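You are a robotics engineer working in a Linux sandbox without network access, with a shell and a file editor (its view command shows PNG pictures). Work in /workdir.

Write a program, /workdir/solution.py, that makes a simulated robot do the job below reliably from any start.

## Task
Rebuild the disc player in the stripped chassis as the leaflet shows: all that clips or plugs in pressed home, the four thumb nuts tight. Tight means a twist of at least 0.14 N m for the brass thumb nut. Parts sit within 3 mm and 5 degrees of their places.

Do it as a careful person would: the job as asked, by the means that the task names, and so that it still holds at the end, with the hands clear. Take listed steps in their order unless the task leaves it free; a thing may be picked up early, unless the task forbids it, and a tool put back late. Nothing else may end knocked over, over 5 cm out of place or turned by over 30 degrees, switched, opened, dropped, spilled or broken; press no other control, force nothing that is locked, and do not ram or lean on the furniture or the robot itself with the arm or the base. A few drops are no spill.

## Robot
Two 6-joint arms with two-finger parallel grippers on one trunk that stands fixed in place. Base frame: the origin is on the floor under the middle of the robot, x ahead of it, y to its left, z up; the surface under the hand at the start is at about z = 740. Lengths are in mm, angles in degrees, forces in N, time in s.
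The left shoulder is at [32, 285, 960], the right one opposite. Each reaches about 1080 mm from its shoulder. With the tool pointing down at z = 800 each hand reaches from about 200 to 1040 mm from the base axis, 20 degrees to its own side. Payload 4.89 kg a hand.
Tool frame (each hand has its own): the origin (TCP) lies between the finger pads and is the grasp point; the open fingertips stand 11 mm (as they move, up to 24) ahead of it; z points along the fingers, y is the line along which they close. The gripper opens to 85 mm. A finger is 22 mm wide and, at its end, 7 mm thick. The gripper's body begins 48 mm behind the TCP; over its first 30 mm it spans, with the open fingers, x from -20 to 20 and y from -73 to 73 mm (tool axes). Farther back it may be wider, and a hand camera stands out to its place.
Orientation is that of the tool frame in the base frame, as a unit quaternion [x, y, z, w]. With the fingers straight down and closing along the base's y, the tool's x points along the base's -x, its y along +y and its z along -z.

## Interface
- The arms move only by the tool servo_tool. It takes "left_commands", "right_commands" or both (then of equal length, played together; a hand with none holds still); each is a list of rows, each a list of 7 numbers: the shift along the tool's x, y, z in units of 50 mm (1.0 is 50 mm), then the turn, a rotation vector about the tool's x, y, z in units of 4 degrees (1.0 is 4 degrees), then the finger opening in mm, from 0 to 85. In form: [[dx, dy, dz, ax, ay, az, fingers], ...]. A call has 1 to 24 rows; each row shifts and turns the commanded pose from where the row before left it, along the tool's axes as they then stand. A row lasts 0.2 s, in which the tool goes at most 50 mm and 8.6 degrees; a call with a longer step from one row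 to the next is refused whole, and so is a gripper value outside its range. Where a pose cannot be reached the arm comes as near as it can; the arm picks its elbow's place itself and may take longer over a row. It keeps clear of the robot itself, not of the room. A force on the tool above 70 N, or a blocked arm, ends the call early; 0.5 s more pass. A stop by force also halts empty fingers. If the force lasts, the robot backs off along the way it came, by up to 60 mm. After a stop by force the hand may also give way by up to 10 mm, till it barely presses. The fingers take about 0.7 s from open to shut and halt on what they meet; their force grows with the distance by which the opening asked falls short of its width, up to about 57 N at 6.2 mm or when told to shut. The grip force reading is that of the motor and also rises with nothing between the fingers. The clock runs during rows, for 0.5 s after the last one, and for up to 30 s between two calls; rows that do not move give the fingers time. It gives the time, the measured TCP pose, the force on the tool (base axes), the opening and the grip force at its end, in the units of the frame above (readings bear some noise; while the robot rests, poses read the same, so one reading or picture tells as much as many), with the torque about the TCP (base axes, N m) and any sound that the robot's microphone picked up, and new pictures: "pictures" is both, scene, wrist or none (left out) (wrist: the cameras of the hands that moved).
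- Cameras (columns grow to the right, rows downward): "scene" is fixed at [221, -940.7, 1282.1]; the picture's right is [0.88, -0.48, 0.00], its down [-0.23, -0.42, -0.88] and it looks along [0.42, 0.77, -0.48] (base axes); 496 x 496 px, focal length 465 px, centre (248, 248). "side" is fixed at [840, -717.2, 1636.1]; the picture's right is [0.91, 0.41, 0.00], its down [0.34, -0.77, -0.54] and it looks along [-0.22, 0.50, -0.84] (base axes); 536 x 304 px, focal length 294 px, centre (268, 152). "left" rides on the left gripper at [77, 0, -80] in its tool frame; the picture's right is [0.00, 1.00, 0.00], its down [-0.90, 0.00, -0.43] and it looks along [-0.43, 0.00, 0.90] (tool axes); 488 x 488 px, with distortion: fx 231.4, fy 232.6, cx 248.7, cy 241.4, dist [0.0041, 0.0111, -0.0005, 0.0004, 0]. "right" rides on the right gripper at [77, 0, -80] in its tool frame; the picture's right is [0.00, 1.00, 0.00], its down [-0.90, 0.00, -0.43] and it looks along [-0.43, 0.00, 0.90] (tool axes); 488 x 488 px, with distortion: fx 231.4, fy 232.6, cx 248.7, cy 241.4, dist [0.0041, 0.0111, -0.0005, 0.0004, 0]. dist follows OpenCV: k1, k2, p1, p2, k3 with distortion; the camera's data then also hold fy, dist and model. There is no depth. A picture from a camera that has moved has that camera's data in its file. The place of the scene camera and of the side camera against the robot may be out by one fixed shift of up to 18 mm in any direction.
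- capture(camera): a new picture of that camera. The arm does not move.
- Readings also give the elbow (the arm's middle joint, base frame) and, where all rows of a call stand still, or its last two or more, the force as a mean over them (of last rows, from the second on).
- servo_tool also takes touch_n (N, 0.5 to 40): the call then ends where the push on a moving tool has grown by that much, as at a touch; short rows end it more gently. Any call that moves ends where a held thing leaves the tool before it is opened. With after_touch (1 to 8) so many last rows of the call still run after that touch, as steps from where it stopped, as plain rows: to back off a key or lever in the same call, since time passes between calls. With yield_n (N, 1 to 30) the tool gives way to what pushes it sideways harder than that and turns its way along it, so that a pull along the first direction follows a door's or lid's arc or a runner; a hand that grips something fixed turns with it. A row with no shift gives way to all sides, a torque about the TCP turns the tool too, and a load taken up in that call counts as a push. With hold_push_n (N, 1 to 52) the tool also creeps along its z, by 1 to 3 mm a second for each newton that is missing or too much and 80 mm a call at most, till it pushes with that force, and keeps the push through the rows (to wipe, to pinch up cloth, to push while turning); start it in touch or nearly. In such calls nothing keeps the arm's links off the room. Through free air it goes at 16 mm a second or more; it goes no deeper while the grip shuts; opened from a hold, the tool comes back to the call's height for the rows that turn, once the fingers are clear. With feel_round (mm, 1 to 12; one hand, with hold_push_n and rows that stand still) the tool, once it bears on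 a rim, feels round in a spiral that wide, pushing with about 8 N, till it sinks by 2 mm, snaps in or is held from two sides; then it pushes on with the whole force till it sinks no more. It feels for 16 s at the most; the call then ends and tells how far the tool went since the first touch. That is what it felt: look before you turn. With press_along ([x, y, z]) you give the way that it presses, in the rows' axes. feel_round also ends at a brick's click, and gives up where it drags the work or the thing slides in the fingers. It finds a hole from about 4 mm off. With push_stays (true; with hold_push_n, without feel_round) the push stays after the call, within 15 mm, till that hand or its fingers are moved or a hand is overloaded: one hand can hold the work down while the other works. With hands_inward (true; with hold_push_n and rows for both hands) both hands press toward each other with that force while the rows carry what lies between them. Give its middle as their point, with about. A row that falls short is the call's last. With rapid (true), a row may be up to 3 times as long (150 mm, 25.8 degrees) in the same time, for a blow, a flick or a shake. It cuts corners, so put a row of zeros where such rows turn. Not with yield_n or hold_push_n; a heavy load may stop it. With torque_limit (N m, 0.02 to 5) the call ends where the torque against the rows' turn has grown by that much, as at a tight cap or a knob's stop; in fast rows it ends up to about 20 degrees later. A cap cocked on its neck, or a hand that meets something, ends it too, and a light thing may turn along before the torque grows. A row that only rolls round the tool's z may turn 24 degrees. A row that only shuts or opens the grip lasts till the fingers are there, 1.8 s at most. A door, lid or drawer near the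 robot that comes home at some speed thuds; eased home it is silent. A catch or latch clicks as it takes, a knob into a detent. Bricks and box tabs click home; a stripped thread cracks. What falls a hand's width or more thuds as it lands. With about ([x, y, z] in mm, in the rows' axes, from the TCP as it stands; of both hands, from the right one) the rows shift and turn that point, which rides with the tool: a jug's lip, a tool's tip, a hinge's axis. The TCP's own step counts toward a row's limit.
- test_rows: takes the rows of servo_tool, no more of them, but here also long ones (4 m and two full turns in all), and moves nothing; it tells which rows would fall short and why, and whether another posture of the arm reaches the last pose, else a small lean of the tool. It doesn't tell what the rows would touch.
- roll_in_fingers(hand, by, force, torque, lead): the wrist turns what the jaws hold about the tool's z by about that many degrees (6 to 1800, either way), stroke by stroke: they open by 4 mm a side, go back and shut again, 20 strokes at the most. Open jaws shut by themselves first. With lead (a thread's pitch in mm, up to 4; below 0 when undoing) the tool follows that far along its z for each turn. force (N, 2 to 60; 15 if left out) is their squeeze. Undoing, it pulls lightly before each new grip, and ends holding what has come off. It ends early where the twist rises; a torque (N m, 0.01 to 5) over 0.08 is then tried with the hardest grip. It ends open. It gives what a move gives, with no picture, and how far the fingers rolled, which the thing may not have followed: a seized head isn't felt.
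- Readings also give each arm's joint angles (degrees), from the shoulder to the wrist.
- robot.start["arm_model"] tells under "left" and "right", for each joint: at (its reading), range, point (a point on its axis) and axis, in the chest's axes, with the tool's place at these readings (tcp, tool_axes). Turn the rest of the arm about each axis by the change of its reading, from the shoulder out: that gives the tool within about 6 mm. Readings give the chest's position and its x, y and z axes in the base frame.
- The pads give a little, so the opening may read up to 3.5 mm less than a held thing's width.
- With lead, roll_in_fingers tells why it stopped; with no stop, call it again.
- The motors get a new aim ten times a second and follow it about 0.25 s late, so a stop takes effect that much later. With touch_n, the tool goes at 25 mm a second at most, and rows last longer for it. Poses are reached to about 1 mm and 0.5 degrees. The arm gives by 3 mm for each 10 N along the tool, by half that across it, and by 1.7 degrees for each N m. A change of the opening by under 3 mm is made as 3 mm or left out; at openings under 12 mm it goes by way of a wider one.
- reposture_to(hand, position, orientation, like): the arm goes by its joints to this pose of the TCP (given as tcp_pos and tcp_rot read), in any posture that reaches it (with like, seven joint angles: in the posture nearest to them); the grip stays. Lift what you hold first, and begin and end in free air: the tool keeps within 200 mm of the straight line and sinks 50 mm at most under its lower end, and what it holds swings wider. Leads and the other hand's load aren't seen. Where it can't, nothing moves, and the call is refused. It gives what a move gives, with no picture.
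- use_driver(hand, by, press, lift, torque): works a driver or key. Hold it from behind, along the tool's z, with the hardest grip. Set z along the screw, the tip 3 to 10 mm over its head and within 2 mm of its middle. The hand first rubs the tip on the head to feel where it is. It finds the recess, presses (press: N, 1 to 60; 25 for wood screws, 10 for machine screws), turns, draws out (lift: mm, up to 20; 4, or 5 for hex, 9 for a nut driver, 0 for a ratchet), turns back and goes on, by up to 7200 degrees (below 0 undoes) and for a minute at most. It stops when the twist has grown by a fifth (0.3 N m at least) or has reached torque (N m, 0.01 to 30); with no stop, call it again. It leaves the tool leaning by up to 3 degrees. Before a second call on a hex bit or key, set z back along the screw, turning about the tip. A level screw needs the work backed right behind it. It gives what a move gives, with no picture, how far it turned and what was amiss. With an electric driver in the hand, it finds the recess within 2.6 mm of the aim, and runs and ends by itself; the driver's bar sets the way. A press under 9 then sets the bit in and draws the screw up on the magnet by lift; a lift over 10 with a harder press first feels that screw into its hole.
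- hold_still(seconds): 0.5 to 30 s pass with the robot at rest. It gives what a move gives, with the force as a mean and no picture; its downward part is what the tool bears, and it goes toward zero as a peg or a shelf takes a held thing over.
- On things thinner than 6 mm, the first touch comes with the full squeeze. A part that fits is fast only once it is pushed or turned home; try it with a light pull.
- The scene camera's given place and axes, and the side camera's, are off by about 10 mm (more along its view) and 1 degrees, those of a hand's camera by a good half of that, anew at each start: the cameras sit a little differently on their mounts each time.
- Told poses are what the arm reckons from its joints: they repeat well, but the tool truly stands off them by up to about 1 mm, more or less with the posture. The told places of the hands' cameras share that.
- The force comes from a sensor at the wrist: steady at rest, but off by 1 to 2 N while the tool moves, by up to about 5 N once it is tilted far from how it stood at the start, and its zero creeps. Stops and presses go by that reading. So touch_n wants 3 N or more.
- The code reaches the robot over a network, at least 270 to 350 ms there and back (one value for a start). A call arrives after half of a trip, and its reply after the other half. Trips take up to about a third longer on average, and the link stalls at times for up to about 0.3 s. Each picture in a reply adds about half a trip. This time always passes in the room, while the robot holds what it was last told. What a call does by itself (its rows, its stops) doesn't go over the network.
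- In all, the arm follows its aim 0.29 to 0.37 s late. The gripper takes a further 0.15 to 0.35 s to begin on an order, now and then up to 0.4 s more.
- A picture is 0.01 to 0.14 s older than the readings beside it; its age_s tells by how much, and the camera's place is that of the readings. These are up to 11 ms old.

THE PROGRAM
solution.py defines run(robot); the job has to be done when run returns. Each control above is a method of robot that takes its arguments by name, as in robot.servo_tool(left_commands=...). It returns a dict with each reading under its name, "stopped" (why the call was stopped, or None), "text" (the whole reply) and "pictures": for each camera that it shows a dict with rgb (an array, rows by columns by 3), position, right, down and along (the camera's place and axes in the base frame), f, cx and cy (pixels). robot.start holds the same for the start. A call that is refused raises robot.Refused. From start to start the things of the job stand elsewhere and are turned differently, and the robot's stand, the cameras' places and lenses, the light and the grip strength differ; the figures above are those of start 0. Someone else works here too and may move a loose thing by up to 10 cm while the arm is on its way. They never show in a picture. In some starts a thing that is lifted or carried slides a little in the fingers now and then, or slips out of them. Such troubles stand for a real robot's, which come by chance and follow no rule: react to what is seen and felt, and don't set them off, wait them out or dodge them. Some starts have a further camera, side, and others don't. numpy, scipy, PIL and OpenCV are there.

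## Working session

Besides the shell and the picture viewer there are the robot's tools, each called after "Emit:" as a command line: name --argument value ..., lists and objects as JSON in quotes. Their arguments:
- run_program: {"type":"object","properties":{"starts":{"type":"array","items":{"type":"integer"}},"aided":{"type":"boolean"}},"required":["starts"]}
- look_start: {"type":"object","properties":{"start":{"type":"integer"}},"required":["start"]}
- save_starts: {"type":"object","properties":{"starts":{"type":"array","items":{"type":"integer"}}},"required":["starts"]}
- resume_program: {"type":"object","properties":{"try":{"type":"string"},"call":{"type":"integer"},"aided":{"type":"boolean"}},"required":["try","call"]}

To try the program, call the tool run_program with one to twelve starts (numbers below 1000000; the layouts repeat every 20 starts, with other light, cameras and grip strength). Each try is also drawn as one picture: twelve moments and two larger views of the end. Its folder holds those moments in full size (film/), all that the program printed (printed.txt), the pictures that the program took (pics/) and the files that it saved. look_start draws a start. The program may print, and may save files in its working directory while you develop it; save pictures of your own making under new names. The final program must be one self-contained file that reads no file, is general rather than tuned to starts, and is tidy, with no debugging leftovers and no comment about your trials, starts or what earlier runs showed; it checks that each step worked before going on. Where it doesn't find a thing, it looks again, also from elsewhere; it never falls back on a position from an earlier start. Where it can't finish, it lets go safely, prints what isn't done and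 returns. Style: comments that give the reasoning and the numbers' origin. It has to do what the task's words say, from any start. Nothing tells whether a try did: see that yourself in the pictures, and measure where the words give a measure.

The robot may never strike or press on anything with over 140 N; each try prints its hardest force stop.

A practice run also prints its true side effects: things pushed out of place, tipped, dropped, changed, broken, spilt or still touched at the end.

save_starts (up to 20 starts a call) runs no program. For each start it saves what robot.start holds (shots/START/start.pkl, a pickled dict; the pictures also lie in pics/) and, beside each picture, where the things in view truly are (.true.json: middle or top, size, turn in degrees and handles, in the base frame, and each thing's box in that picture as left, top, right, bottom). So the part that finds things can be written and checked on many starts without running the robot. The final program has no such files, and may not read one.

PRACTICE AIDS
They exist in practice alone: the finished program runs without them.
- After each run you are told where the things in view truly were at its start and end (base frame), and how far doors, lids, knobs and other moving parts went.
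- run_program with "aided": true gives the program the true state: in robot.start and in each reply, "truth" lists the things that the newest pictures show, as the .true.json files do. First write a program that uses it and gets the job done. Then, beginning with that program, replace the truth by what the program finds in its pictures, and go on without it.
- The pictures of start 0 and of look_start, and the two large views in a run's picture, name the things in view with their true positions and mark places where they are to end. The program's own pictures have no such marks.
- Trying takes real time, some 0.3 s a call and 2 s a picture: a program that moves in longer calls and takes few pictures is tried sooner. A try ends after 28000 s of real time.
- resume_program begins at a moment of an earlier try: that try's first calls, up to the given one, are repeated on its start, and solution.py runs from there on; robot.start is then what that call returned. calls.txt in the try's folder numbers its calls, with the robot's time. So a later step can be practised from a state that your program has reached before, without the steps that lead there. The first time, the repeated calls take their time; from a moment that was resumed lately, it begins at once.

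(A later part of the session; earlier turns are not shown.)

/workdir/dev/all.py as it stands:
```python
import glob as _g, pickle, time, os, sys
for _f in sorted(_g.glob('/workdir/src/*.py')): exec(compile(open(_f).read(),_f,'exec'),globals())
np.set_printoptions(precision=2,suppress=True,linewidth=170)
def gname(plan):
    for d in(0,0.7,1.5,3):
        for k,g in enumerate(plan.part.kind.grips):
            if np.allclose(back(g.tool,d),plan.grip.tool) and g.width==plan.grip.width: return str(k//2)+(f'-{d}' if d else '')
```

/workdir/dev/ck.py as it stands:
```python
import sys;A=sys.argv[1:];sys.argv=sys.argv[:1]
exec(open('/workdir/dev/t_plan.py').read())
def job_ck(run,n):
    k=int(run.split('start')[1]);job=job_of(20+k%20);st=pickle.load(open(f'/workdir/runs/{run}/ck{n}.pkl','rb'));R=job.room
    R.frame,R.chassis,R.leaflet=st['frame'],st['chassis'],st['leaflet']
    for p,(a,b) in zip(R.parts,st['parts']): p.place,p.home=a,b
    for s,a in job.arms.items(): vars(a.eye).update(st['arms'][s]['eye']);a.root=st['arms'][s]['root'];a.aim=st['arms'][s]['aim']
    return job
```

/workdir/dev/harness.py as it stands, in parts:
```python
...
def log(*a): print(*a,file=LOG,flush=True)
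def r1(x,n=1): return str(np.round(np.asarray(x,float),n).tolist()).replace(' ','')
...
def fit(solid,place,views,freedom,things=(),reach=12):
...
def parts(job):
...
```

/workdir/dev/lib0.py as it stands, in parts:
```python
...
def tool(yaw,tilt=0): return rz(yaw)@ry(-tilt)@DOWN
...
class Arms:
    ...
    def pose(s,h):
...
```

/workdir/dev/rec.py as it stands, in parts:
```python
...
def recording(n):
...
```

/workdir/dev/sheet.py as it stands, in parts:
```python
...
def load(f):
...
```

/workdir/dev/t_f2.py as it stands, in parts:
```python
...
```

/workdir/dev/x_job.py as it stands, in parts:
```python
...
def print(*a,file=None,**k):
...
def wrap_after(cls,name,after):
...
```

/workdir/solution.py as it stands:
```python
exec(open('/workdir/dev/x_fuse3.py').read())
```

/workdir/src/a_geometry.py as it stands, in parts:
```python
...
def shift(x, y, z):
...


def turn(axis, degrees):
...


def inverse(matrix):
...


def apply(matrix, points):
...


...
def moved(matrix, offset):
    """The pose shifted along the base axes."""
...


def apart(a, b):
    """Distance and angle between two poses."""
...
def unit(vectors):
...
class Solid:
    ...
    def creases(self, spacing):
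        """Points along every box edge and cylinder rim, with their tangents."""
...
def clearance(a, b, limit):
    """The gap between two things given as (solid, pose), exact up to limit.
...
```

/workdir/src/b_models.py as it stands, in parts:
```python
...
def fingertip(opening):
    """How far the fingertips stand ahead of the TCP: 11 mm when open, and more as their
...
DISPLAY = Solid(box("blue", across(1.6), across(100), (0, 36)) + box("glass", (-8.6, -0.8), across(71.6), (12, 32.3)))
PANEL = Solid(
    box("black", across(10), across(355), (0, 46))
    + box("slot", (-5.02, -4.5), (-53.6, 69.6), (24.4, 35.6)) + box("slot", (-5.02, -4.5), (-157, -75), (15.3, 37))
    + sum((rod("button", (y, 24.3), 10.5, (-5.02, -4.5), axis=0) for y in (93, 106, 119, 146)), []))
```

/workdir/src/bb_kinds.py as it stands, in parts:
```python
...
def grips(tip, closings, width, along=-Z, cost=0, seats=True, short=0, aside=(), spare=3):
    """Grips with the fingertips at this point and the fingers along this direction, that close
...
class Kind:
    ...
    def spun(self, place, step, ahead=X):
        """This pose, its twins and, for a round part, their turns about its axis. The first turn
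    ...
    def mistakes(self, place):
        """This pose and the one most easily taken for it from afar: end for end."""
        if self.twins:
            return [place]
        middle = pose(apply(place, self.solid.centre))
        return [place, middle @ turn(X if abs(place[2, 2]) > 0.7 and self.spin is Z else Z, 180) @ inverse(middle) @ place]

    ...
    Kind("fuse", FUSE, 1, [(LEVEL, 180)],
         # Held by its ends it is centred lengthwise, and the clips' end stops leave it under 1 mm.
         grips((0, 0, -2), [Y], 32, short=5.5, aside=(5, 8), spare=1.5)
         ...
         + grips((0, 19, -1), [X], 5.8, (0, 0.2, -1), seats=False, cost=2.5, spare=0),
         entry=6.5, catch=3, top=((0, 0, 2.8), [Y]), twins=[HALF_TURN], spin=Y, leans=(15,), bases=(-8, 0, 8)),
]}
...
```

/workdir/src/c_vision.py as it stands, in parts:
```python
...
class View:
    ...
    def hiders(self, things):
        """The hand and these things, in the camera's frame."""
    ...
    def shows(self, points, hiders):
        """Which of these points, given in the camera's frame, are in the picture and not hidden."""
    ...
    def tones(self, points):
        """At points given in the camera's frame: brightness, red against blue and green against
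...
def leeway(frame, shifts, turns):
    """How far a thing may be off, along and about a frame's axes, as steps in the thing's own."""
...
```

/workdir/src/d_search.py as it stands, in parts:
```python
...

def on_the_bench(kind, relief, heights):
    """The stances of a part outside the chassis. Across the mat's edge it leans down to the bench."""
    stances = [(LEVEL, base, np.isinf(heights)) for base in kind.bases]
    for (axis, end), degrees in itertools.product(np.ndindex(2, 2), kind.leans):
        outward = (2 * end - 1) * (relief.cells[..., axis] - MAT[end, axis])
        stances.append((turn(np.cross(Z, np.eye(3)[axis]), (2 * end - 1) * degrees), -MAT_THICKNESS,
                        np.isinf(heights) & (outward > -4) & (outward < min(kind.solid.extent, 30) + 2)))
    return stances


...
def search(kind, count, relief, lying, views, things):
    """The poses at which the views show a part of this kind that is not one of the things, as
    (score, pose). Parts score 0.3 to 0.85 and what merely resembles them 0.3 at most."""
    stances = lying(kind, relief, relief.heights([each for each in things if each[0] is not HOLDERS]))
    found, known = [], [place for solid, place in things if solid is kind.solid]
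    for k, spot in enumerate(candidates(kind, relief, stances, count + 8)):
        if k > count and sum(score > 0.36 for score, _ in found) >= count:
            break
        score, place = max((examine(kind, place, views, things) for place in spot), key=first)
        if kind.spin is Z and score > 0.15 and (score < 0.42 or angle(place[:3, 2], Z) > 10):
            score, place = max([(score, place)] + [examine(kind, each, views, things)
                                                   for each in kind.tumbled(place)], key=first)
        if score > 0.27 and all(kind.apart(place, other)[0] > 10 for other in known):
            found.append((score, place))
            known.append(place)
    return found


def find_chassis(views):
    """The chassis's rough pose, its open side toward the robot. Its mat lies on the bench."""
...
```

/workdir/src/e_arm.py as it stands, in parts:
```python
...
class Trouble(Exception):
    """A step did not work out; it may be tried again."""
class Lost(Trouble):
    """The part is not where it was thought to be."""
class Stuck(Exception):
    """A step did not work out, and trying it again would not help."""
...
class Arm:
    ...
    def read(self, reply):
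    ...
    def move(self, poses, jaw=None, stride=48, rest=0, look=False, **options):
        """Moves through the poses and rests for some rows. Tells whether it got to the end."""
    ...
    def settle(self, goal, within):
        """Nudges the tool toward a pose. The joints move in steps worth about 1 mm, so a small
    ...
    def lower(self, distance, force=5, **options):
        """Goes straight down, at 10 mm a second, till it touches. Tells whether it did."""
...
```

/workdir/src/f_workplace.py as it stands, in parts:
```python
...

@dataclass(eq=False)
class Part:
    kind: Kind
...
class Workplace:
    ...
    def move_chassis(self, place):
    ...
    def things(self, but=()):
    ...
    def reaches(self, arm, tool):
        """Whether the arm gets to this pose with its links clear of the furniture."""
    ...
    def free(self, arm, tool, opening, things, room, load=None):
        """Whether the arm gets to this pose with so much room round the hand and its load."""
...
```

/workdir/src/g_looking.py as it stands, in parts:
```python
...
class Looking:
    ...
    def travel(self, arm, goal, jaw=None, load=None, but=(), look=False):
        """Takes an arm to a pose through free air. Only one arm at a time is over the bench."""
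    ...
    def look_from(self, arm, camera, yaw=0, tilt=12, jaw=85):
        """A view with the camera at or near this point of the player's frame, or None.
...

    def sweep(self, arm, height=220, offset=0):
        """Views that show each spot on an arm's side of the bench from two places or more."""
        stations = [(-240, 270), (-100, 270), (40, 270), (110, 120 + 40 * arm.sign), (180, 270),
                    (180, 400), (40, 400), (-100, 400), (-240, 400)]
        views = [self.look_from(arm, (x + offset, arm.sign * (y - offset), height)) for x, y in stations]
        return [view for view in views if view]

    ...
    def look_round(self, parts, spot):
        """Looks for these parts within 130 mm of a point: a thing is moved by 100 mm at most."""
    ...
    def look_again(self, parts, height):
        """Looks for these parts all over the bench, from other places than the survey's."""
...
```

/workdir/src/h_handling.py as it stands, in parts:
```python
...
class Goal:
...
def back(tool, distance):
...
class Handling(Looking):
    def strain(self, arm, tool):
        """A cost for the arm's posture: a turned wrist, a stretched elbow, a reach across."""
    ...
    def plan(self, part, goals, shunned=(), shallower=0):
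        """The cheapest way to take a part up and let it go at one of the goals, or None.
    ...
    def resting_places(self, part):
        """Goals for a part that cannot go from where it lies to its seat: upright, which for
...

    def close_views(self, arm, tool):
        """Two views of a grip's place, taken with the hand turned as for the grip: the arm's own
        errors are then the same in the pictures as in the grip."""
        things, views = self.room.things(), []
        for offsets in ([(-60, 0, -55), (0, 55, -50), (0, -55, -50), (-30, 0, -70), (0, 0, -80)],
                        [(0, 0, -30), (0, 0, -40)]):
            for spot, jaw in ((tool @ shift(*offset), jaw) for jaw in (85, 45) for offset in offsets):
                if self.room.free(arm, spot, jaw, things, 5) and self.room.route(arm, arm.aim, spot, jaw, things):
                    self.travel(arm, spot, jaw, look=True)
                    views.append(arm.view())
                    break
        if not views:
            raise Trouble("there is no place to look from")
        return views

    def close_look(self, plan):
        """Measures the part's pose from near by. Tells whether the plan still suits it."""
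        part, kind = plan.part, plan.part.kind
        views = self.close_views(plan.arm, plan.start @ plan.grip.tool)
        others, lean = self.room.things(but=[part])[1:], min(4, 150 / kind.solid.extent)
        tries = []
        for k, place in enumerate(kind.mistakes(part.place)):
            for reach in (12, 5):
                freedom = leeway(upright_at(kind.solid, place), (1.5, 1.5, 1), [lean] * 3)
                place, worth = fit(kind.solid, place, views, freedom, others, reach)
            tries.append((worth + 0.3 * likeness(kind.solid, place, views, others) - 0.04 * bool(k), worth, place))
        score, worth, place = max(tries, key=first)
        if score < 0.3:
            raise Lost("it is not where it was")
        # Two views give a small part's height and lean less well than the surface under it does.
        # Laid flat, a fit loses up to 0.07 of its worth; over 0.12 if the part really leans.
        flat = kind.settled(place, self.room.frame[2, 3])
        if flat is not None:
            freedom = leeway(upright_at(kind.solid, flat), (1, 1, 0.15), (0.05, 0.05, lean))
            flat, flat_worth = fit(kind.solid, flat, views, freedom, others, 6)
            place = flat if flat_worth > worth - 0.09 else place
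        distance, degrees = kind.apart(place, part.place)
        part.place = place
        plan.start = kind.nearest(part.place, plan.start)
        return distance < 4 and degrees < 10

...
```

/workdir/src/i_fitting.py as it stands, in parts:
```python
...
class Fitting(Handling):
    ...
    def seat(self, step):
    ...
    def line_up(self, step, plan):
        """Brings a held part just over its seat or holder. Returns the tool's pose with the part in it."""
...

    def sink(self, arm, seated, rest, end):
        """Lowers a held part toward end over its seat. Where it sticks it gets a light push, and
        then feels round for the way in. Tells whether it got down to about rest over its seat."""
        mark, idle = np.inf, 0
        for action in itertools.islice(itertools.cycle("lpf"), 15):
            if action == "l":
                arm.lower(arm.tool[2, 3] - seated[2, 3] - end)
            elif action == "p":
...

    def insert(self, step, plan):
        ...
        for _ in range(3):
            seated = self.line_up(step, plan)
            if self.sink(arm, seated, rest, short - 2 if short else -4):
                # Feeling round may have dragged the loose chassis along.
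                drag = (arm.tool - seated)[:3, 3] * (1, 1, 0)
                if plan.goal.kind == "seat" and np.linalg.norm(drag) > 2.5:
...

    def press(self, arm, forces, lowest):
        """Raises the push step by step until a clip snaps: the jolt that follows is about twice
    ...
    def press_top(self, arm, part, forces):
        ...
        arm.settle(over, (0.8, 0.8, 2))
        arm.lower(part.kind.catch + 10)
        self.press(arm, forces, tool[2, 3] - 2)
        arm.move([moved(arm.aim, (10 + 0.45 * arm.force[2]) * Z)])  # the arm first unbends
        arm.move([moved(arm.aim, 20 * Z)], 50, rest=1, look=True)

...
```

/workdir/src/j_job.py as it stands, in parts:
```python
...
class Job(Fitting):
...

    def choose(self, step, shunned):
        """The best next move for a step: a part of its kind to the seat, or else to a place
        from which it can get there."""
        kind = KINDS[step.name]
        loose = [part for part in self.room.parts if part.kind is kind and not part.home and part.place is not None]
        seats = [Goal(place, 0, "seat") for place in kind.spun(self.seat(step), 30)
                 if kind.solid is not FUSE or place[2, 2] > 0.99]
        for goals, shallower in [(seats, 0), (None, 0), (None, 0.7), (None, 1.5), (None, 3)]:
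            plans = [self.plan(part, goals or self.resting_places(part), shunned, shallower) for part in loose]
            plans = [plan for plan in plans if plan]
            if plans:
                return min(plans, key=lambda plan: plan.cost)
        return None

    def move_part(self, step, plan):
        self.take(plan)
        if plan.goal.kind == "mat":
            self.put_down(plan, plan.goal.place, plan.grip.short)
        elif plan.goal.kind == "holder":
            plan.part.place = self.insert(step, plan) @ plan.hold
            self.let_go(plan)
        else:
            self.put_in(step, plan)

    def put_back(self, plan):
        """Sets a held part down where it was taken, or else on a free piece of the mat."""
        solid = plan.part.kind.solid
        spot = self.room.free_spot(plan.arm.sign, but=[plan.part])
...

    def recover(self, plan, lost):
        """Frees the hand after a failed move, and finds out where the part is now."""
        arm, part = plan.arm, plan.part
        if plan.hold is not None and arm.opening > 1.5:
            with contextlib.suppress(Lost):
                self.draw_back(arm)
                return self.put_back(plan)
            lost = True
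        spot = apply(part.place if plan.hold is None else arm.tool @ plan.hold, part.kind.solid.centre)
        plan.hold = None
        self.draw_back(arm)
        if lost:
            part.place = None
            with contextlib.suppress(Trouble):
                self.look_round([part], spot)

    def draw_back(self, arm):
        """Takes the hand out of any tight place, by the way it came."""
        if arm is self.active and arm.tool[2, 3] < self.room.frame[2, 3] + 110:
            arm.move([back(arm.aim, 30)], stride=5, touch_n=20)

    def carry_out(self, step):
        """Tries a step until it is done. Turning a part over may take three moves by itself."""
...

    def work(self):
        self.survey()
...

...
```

View /workdir/view/a.png

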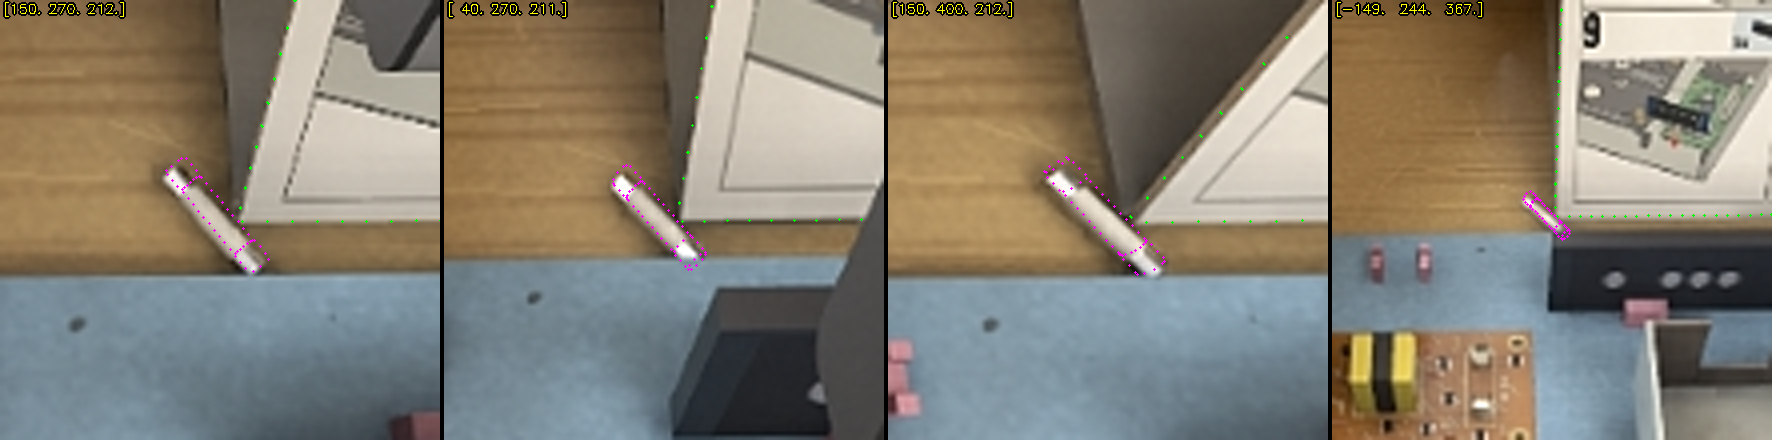

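```bash
cd /workdir; rm -rf data/src_v2; cp -r src data/src_v2; cat > dev/sub.py <<'E'
def sub(f,a,b):
    f='/workdir/src/'+[x for x in __import__('os').listdir('/workdir/src') if x.startswith(f+'_')][0]
    s=open(f).read(); assert s.count(a)==1,(f,a,s.count(a)); open(f,'w').write(s.replace(a,b))
def between(f,a,z,b):
    f='/workdir/src/'+[x for x in __import__('os').listdir('/workdir/src') if x.startswith(f+'_')][0]
    s=open(f).read(); assert s.count(a)==1,(f,a,s.count(a)); i=s.index(a); j=s.index(z,i+1) if z else len(s); open(f,'w').write(s[:i]+b+s[j:])
E
python - <<'E'
exec(open('/workdir/dev/sub.py').read())
between('bb','''         # Held by its ends it is centred''','''         entry=6.5, catch=3,''','''         # Held by the upper half of its ends, it can dip into its clips before the pads land on them.
         grips((0, 0, 0), [Y], 32, short=3.6, aside=(5, 8), spare=0.7)
         + grips((10, 0, -1.5), [Y], 32, seats=False, cost=2, spare=0.7)
         + grips((0, 0, -2), [X], 5.8, seats=False, aside=(8, 16, 19, 22), spare=0.7)
         + sum((corner_grips((0, y, -3.4), 5.8, lean) for y in (6, 12) for lean in (-30, -12, 12, 30)), []),
''')
sub('bb','entry=6.5, catch=3,','entry=7, catch=3,')
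sub('bb','''@dataclass(eq=False)
class Kind:''','''def corner_grips(corner, width, lean):
    """Grips across x with only a corner of each pad down at this point, for the tightest places."""
    _, sideways, up = turn(X, lean)[:3, :3].T
    return grips(corner + 11 * np.sign(lean) * sideways, [X], width, -up, cost=3, seats=False, spare=0.7)


@dataclass(eq=False)
class Kind:''')
sub('bb','''        if self.twins:
            return [place]
        middle = pose(apply(place, self.solid.centre))
        return [place, middle''','''        if self.twins or self.solid is PANEL:
            return [place]
        middle = pose(apply(place, self.solid.centre))
        return [place, middle''')
sub('d','''def on_the_bench(''','''def by_its_buttons(place, views, things):
    """The front panel's outline is the same end for end, and tells little of a shift along it.
    Its pale buttons settle both; where they do not show, they are on the side not seen."""
    spots = np.array([[(-5.02, y, z + dz) for y, z in BUTTONS] for dz in (0, -9, 9)])

    def pallor(place):
        found = []
        for view in views:
            local = inverse(view.camera) @ place
            seen = apply(local, spots)
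            if unit(seen[0, 1]) @ local[:3, 0] > 0.3:
                middle, below, above = view.tones(seen)[..., 0]
                paler = np.clip(middle - np.maximum(below, above), 0, 0.6)
                found.extend(paler[view.shows(seen[0], view.hiders(things))] - 0.15)
        return sum(found)

    tries = [max((each @ shift(0, y, 0) for y in sorted(range(-40, 41), key=abs)), key=pallor)
             for each in (place, place @ HALF_TURN)]
    best = max(tries, key=pallor)
    return best if pallor(best) > 0.4 else max((place, place @ HALF_TURN), key=pallor)


def on_the_bench(''')
sub('d','''        if score > 0.27 and all(kind.apart(place, other)[0] > 10 for other in known):
            found.append((score, place))''','''        if score > 0.27 and all(kind.apart(place, other)[0] > 10 for other in known):
            found.append((score, by_its_buttons(place, views, things) if kind.solid is PANEL else place))''')
sub('b','''PANEL = Solid(''','''BUTTONS = [(y, 24.3) for y in (93, 106, 119, 146)]
PANEL = Solid(''')
sub('b','''rod("button", (y, 24.3), 10.5, (-5.02, -4.5), axis=0) for y in (93, 106, 119, 146))''','''rod("button", centre, 10.5, (-5.02, -4.5), axis=0) for centre in BUTTONS)''')
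between('j','''    def choose(''','''    def move_part(''','''    def choose(self, step, shunned):
        """The best next move for a step: a part of its kind to the seat, or else to a place
        from which it can get there. Shallower grips are the last resort."""
        kind = KINDS[step.name]
        loose = [part for part in self.room.parts if part.kind is kind and not part.home and part.place is not None]
        seats = [Goal(place, 0, "seat") for place in kind.spun(self.seat(step), 30)
                 if kind.solid is not FUSE or place[2, 2] > 0.99]
        plans = [self.plan(part, seats, shunned) for part in loose]
        for shallower in (0, 0.7, 1.5, 3):
            if not any(plans):
                plans = [self.way_round(part, seats, shunned, shallower) for part in loose]
        return min(filter(None, plans), key=lambda plan: plan.cost, default=None)

    def way_round(self, part, seats, *conditions):
        """The best move to a resting place, if possible to one that is one move from the seat."""
        goals, lying, plans = self.resting_places(part), part.place, []
        while len(plans) < 8 and (plan := self.plan(part, goals, *conditions)):
            part.place = plan.goal.place
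            onward = self.plan(part, seats)
            part.place = lying
            if onward:
                return plan
            plans.append(plan)
            goals.remove(plan.goal)
        return plans[0] if plans else None

''')
E
python - <<'E'
import pickle,numpy as np
exec(open('/workdir/dev/ck.py').read())
job=job_ck('028_start56',103);F=pickle.load(open('/workdir/data/cal36.pkl','rb'))['frame']
d=pickle.load(open('/workdir/data/det36.pkl','rb'));print([(n,round(s,2)) for n,s,p in d if n=='fuse'])
d=[(n,s,F@pose((219,215,-5))@turn(Z,-52) if n=='fuse' else p) for n,s,p in d];pickle.dump(d,open('/workdir/data/det36.pkl','wb'))
E
cat > dev/t_pan.py <<'E'
exec(open('/workdir/dev/rec.py').read())
for n in range(20,40):
    D,E,V=recording(n);F=D['frame'];vs=V['left']+V['right'];o=[];t=time.time()
    for P in (F@shift(157,40,0)@HALF_TURN,F@shift(156.8,14,3)@HALF_TURN@turn(Y,2),F@shift(157,50,1)):
        L=inverse(F)@by_its_buttons(P,vs,[(CHASSIS,F),(HOLDERS,F)]);o.append((round(L[1,3]),round(L[0,0])))
    print(n,o,round(time.time()-t,1),end='; ')
E
(python dev/t_pan.py > /tmp/a.txt 2>&1 &); timeout 570 python dev/t_f2.py 36 26 27 28; cat /tmp/a.txt
```

```text
[('fuse', np.float64(0.1))]
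16 NONE(219,-51) NONE(219,-47) NONE(219,-52) NONE(220,-56) NONE(219,-47) NONE(219,-50) NONE(220,-57) NONE(220,-53) NONE(219,-43) NONE(218,-15) NONE(217,-32) 8-0.7m/8 NONE(222,-82) NONE(219,-42)
6 7m/8 7m/5 6-0.7m/5 8m/5 6m/8 8-0.7m/5 6m/5 7-0.7m/5 2s/12 1s/8 10m/12 5m/12 2s/8 8m/3
7 7m/5 2s/8 6m/8 8m/5 8m/3 3m/5 2s/8 8m/5 7m/5 6-0.7m/5 10m/8 4m/8 7m/8 10m/12
8 2s/12 2s/12 NONE(214,-16) 3m/12 2s/12 3m/5 1s/12 3m/12 1s/12 5m/5 6m/12 1s/12 5m/12 1s/12
```

```bash
cd /workdir; sleep 60; cat /tmp/a.txt; cat > dev/t_x.py <<'E'
exec(open('/workdir/dev/ck.py').read())
job=job_ck('028_start56',103);R=job.room;F=R.frame;arm=job.arms[1];p=R.parts[3];things=R.things([p]);names={id(v):k for k,v in globals().items() if isinstance(v,Solid)}
P=F@pose((219,215,-4.9))@turn(Z,-52);out=[]
for s,lean,spin,flip in itertools.product((8,10,12,14),(-30,-12,0.1,12,20,30,40,50),(-22,-15,-7.5,0,7.5,15,22),(0,1)):
    g=corner_grips((0,s,-3.2+11.5*np.tan(np.radians(abs(spin)))*.7),5.8,lean)[flip];t=P@turn(Y,spin)@g.tool
    if not R.reaches(arm,t): continue
    m=min((min(gap(back(t,d),8.8,[th],4) for d in (0,12,30)),names[id(th[0])]) for th in things[1:])
    gr=gap(moved(t,1.7*Z),8.8,things[:1],4)-1
    out.append((round(min(m[0],gr+1),1),m[1],round(m[0],1),round(gr,1),s,lean,spin,flip))
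for o in sorted(out,reverse=True)[:14]: print(*o)
E
python dev/t_x.py
```

```text
20 [(41, 1), (39, 1), (40, 1)] 1.7; 21 [(40, 1), (39, 1), (40, 1)] 1.7; 22 [(39, 1), (40, 1), (39, 1)] 1.7; 23 [(38, 1), (38, 1), (38, 1)] 1.7; 24 [(40, 1), (39, 1), (39, 1)] 1.7; 25 [(39, 1), (37, 1), (39, 1)] 1.7; 26 [(41, 1), (41, 1), (42, 1)] 1.7; 27 [(40, 1), (38, 1), (40, 1)] 1.7; 28 [(40, 1), (39, 1), (40, 1)] 1.7; 29 [(39, 1), (36, 1), (38, 1)] 1.7; 30 [(42, 1), (37, 1), (39, 1)] 1.7; 31 [(38, 1), (37, 1), (38, 1)] 1.7; 32 [(41, 1), (39, 1), (41, 1)] 1.7; 33 [(40, 1), (37, 1), (38, 1)] 1.7; 34 [(40, 1), (38, 1), (39, 1)] 1.8; 35 [(40, 1), (39, 1), (38, 1)] 1.8; 36 [(40, 1), (38, 1), (40, 1)] 1.9; 37 [(41, 1), (38, 1), (39, 1)] 1.8; 38 [(40, 1), (40, 1), (40, 1)] 1.9; 39 [(39, 1), (38, 1), (39, 1)] 1.9; 1.2 LEAFLET 2.8 0.2 14 30 -22 0
1.2 LEAFLET 1.6 0.2 12 30 -22 0
1.0 LEAFLET 2.9 -0.0 12 20 -22 1
1.0 LEAFLET 2.9 -0.0 12 20 -22 0
1.0 LEAFLET 1.7 -0.0 10 20 -22 1
1.0 LEAFLET 1.7 -0.0 10 20 -22 0
1.0 BRIDGE 4 -0.0 14 20 -22 1
1.0 BRIDGE 4 -0.0 14 20 -22 0
0.8 LEAFLET 3.2 -0.2 12 12 -22 1
0.8 LEAFLET 3.2 -0.2 12 12 -22 0
0.8 LEAFLET 3.0 -0.2 14 12 -22 1
0.8 LEAFLET 3.0 -0.2 14 12 -22 0
0.8 LEAFLET 2.0 -0.2 10 12 -22 1
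0.8 LEAFLET 2.0 -0.2 10 12 -22 0
```

```bash
cd /workdir; python - <<'E'
exec(open('/workdir/dev/sub.py').read())
between('bb','def corner_grips(','@dataclass(eq=False)\nclass Kind','')
sub('bb','''aside=(8, 16, 19, 22), spare=0.7)
         + sum((corner_grips((0, y, -3.4), 5.8, lean) for y in (6, 12) for lean in (-30, -12, 12, 30)), []),
''','''aside=(8, 16, 19, 22), spare=0.7)
         + grips((0, 19, -1), [X], 5.8, (0, 0.2, -1), seats=False, cost=2.5, spare=0),
''')
sub('h','''    def close_views(self, arm, tool):''','''    def way_to_drag(self, part):
        """For a part that no grip suits: an arm, a pose of its shut fingers on top of the part,
        and a shift that takes the part to where it can be gripped. None if there is none."""
        solid, lying, things = part.kind.solid, part.place, self.room.things(but=[part])
        middle, top = apply(lying, solid.centre), apply(lying, solid.creases(1)[0])[:, 2].max()
        lengthwise = lying[:3, solid.size.argmax()] * solid.size.max()
        tools = [shift(*(middle + share * lengthwise)[:2], top + fingertip(0)) @ turn(Z, yaw) @ DOWN @ shift(aside, 0, 0)
                 for aside in (0, -7, 7) for share in (0, -0.25, 0.25) for yaw in range(0, 360, 15)]
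        tools = [(arm, tool) for tool in tools for arm in self.arms.values()
                 if self.strain(arm, tool) < 4 and self.room.free(arm, tool, 0, things, 1.5)]

        def room(way):  # lifted a little, or the ground under it would count
            return min(clearance((solid, moved(lying, way + 2 * Z)), thing, 0) for thing in things)

        goals, found = self.resting_places(part), []
        for way in (30 * turn(Z, heading)[:3, 0] for heading in range(0, 360, 30)):
            shares = [share * way for share in (0.2, 0.6, 1)]
            hand_on = next(((arm, tool) for arm, tool in tools
                            if all(self.room.free(arm, moved(tool, each), 0, things, 1) for each in shares)), None)
            if hand_on and min(map(room, shares)) > room(0 * way) - 0.3:
                part.place = moved(lying, way)
                onward = self.plan(part, goals)
                part.place = lying
                found += [(onward.cost, *hand_on, way)] if onward else []
        return min(found, key=first)[1:] if found else None

    def drag(self, part, arm, tool, way):
        self.travel(arm, moved(tool, 12 * Z), 0)
        arm.lower(15, 3)
        arm.move([moved(arm.aim, way)], stride=2, hold_push_n=4)
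        arm.move([moved(arm.aim, 25 * Z)], stride=5)
        part.place = moved(part.place, way)

    def close_views(self, arm, tool):''')
sub('h','''        views = self.close_views(plan.arm, plan.start @ plan.grip.tool)
        others, lean = self.room.things(but=[part])[1:], min(4, 150 / kind.solid.extent)
        tries = []
        for k, place in enumerate(kind.mistakes(part.place)):''','''        others, lean = self.room.things(but=[part])[1:], min(4, 150 / kind.solid.extent)
        views, guesses, tries = [], kind.mistakes(part.place), []
        if kind.solid is PANEL:  # from over its middle, neither its face nor its ends show
            ends = apply(inverse(self.room.frame) @ part.place, [(0, -110, 0), (0, 110, 0)])
            views = list(filter(None, (self.look_from(plan.arm, (x - 110, y, 200), tilt=0) for x, y, _ in ends)))
            guesses = [by_its_buttons(part.place, views, others)]
        views += self.close_views(plan.arm, plan.start @ plan.grip.tool)
        for k, place in enumerate(guesses):''')
sub('bb','if self.twins or self.solid is PANEL:','if self.twins:')
sub('i','''    def sink(self, arm, seated, rest, end):''','''    def find_wall(self, arm, seat, hold):
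        """The panel has 0.6 mm to spare at either end, and pivots in the fingers if one lands on a
        side wall. So one end is dipped between the walls (44 mm high, their ribs 30) and slid
        along until it meets its own; then the other end follows. Returns the seat as felt."""
        end = shift(0, PANEL.size[1] / 2, 0)
        tipped, along = seat @ shift(0, 0, 37) @ end @ turn(X, -2.5) @ inverse(end) @ inverse(hold), seat[:3, 1]
        arm.move([moved(tipped, 11 * Z - 5 * along), moved(tipped, -5 * along)], stride=3, touch_n=5)
        if arm.move([moved(tipped, 6 * along)], stride=0.7, touch_n=4):
            raise Trouble("the side wall was not felt")
        seat = moved(seat, along * (along @ (arm.tool - tipped)[:3, 3]))
        arm.move([seat @ shift(0, 0.2, 37) @ inverse(hold)], stride=2)
        arm.settle(seat @ shift(0, -0.6, 36) @ inverse(hold), (0.4, 0.4, 2))
        return seat @ shift(0, -0.6, 0)

    def sink(self, arm, seated, rest, end):''')
sub('i','''            seated = self.line_up(step, plan)
            if self.sink(''','''            seated = self.line_up(step, plan)
            if plan.part.kind.solid is PANEL:
                seated = self.find_wall(arm, seated @ plan.hold, plan.hold) @ inverse(plan.hold)
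            if self.sink(''')
sub('i','''        arm.lower(part.kind.catch + 10)
        self.press(arm, forces, tool[2, 3] - 2)
''','''        if not arm.lower(part.kind.catch + 10):
            raise Lost("it is not felt at its seat")
        self.press(arm, forces, tool[2, 3] - 2)
''')
sub('g','''    def sweep(self''','''    def see_chassis(self, arm):
        """Finds the chassis anew from above, in case it has been shifted."""
        room = self.room
        x, y, _ = (inverse(room.frame) @ room.chassis)[:3, 3]
        views = list(filter(None, (self.look_from(arm, (x - 60, y + dy, 260)) for dy in (-60, 60))))
        parts = [(part.kind.solid, inverse(room.chassis) @ part.place) for part in room.parts if part.home]
        for place in (room.chassis, find_chassis(views)[0]) if views else ():
            for reach in (14, 6):
                place, worth = fit(CHASSIS, place, views, leeway(LEVEL, (4, 4, 0.3), (0.01, 0.01, 1)),
                                   [(solid, place @ each) for solid, each in parts], reach)
            if worth > 0.3:
                return room.move_chassis(place)

    def sweep(self''')
between('j','''    def recover(''','''    def draw_back(''','''    def recover(self, plan, lost):
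        """Frees the hand after a failed move, and finds out where the part and the chassis are now."""
        arm, part, carried = plan.arm, plan.part, plan.hold is not None
        if carried and arm.opening > 1.5:
            with contextlib.suppress(Lost):
                self.draw_back(arm)
                self.put_back(plan)
            lost = plan.hold is not None
        spot = apply(part.place if plan.hold is None else arm.tool @ plan.hold, part.kind.solid.centre)
        plan.hold = None
        self.draw_back(arm)
        with contextlib.suppress(Trouble):
            if lost:
                part.place = None
                self.look_round([part], spot)
            elif carried:
                self.see_chassis(arm)

''')
between('j','''    def carry_out(''','''    def work(''','''    def make_way(self, step, heights):
        """When no move is in sight: drags a part out of its corner, or else looks for the parts anew."""
        wanted = [part for part in self.room.parts if part.kind.name == step.name and not part.home]
        for part in wanted:
            if part.place is not None and (how := self.way_to_drag(part)):
                self.drag(part, *how)
                spot, part.place = apply(part.place, part.kind.solid.centre), None
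                return self.look_round([part], spot)
        if not heights:
            raise Stuck("it was not found, or cannot be taken as it lies")
        for part in wanted:
            part.place = None
        self.look_again(wanted, heights.pop(0))

    def carry_out(self, step):
        """Tries a step until it is done. Turning a part over may take three moves by itself."""
        shunned, heights = [], [170, 260]
        for _ in range(14):
            plan = self.plan_in_hand = self.choose(step, shunned)
            try:
                if plan is None:
                    self.make_way(step, heights)
                elif self.close_look(plan):
                    self.move_part(step, plan)
            except Trouble as trouble:
                print(f"{step.name}: {trouble}")
                if plan:
                    shunned.append(plan.start @ plan.grip.tool)
                    self.recover(plan, isinstance(trouble, Lost))
            if plan and plan.part.home:
                return
        raise Stuck("it failed too often")

''')
E
cat >> dev/x_job.py <<'E'
wrap_after(Job,'way_to_drag',lambda j,r,p:log('   DRAG',r and (r[0].side,r1(apply(inverse(j.room.frame),r[1][:3,3])),r1(r[1][:3,1]),r1(r[2]))))
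wrap_after(Job,'find_wall',lambda j,r,arm,seat,hold:log('   wall felt',r1(r[:3,3]-seat[:3,3]),'F',r1(arm.force)))
E
cat > dev/t_x.py <<'E'
exec(open('/workdir/dev/ck.py').read())
job=job_ck('028_start56',103);p=job.room.parts[3];F=job.room.frame
for P in (p.place,F@pose((219,215,-4.9))@turn(Z,-52),F@pose((208.2,330,-4.9)),F@pose((214,364,-4.9))@turn(Z,-16)):
    p.place=P;t=time.time();r=job.way_to_drag(p);print(r and (r[0].side,apply(inverse(F),r[1][:3,3]),r[1][:3,1],r[2]),time.time()-t)
job=job_ck('028_start50',404)
for k in range(3):
    t=time.time();pl=job.choose(STEPS[16],());print(gname(pl),pl.goal.kind,pl.cost,time.time()-t);pl.part.place=pl.goal.place
    if pl.goal.kind=='seat': break
E
python dev/t_x.py; echo 1 > dev/resume.txt; echo "exec(open('/workdir/dev/x_job.py').read())" > solution.py
```

```text
('left', array([225.47, 224.77,  24.32]), array([0.97, 0.26, 0.  ]), array([15.  , 25.98,  0.  ])) 1.1978483200073242
('left', array([217.21, 221.75,  22.27]), array([-0.97, -0.26,  0.  ]), array([15.  , 25.98,  0.  ])) 0.9005720615386963
None 0.35358190536499023
('left', array([214.  , 363.99,  22.27]), array([-1.,  0.,  0.]), array([ 15.  , -25.98,   0.  ])) 2.8115394115448
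2 mat 7.315921614943003 0.32381296157836914
1 seat 3.7506584076105876 0.021874666213989258
```

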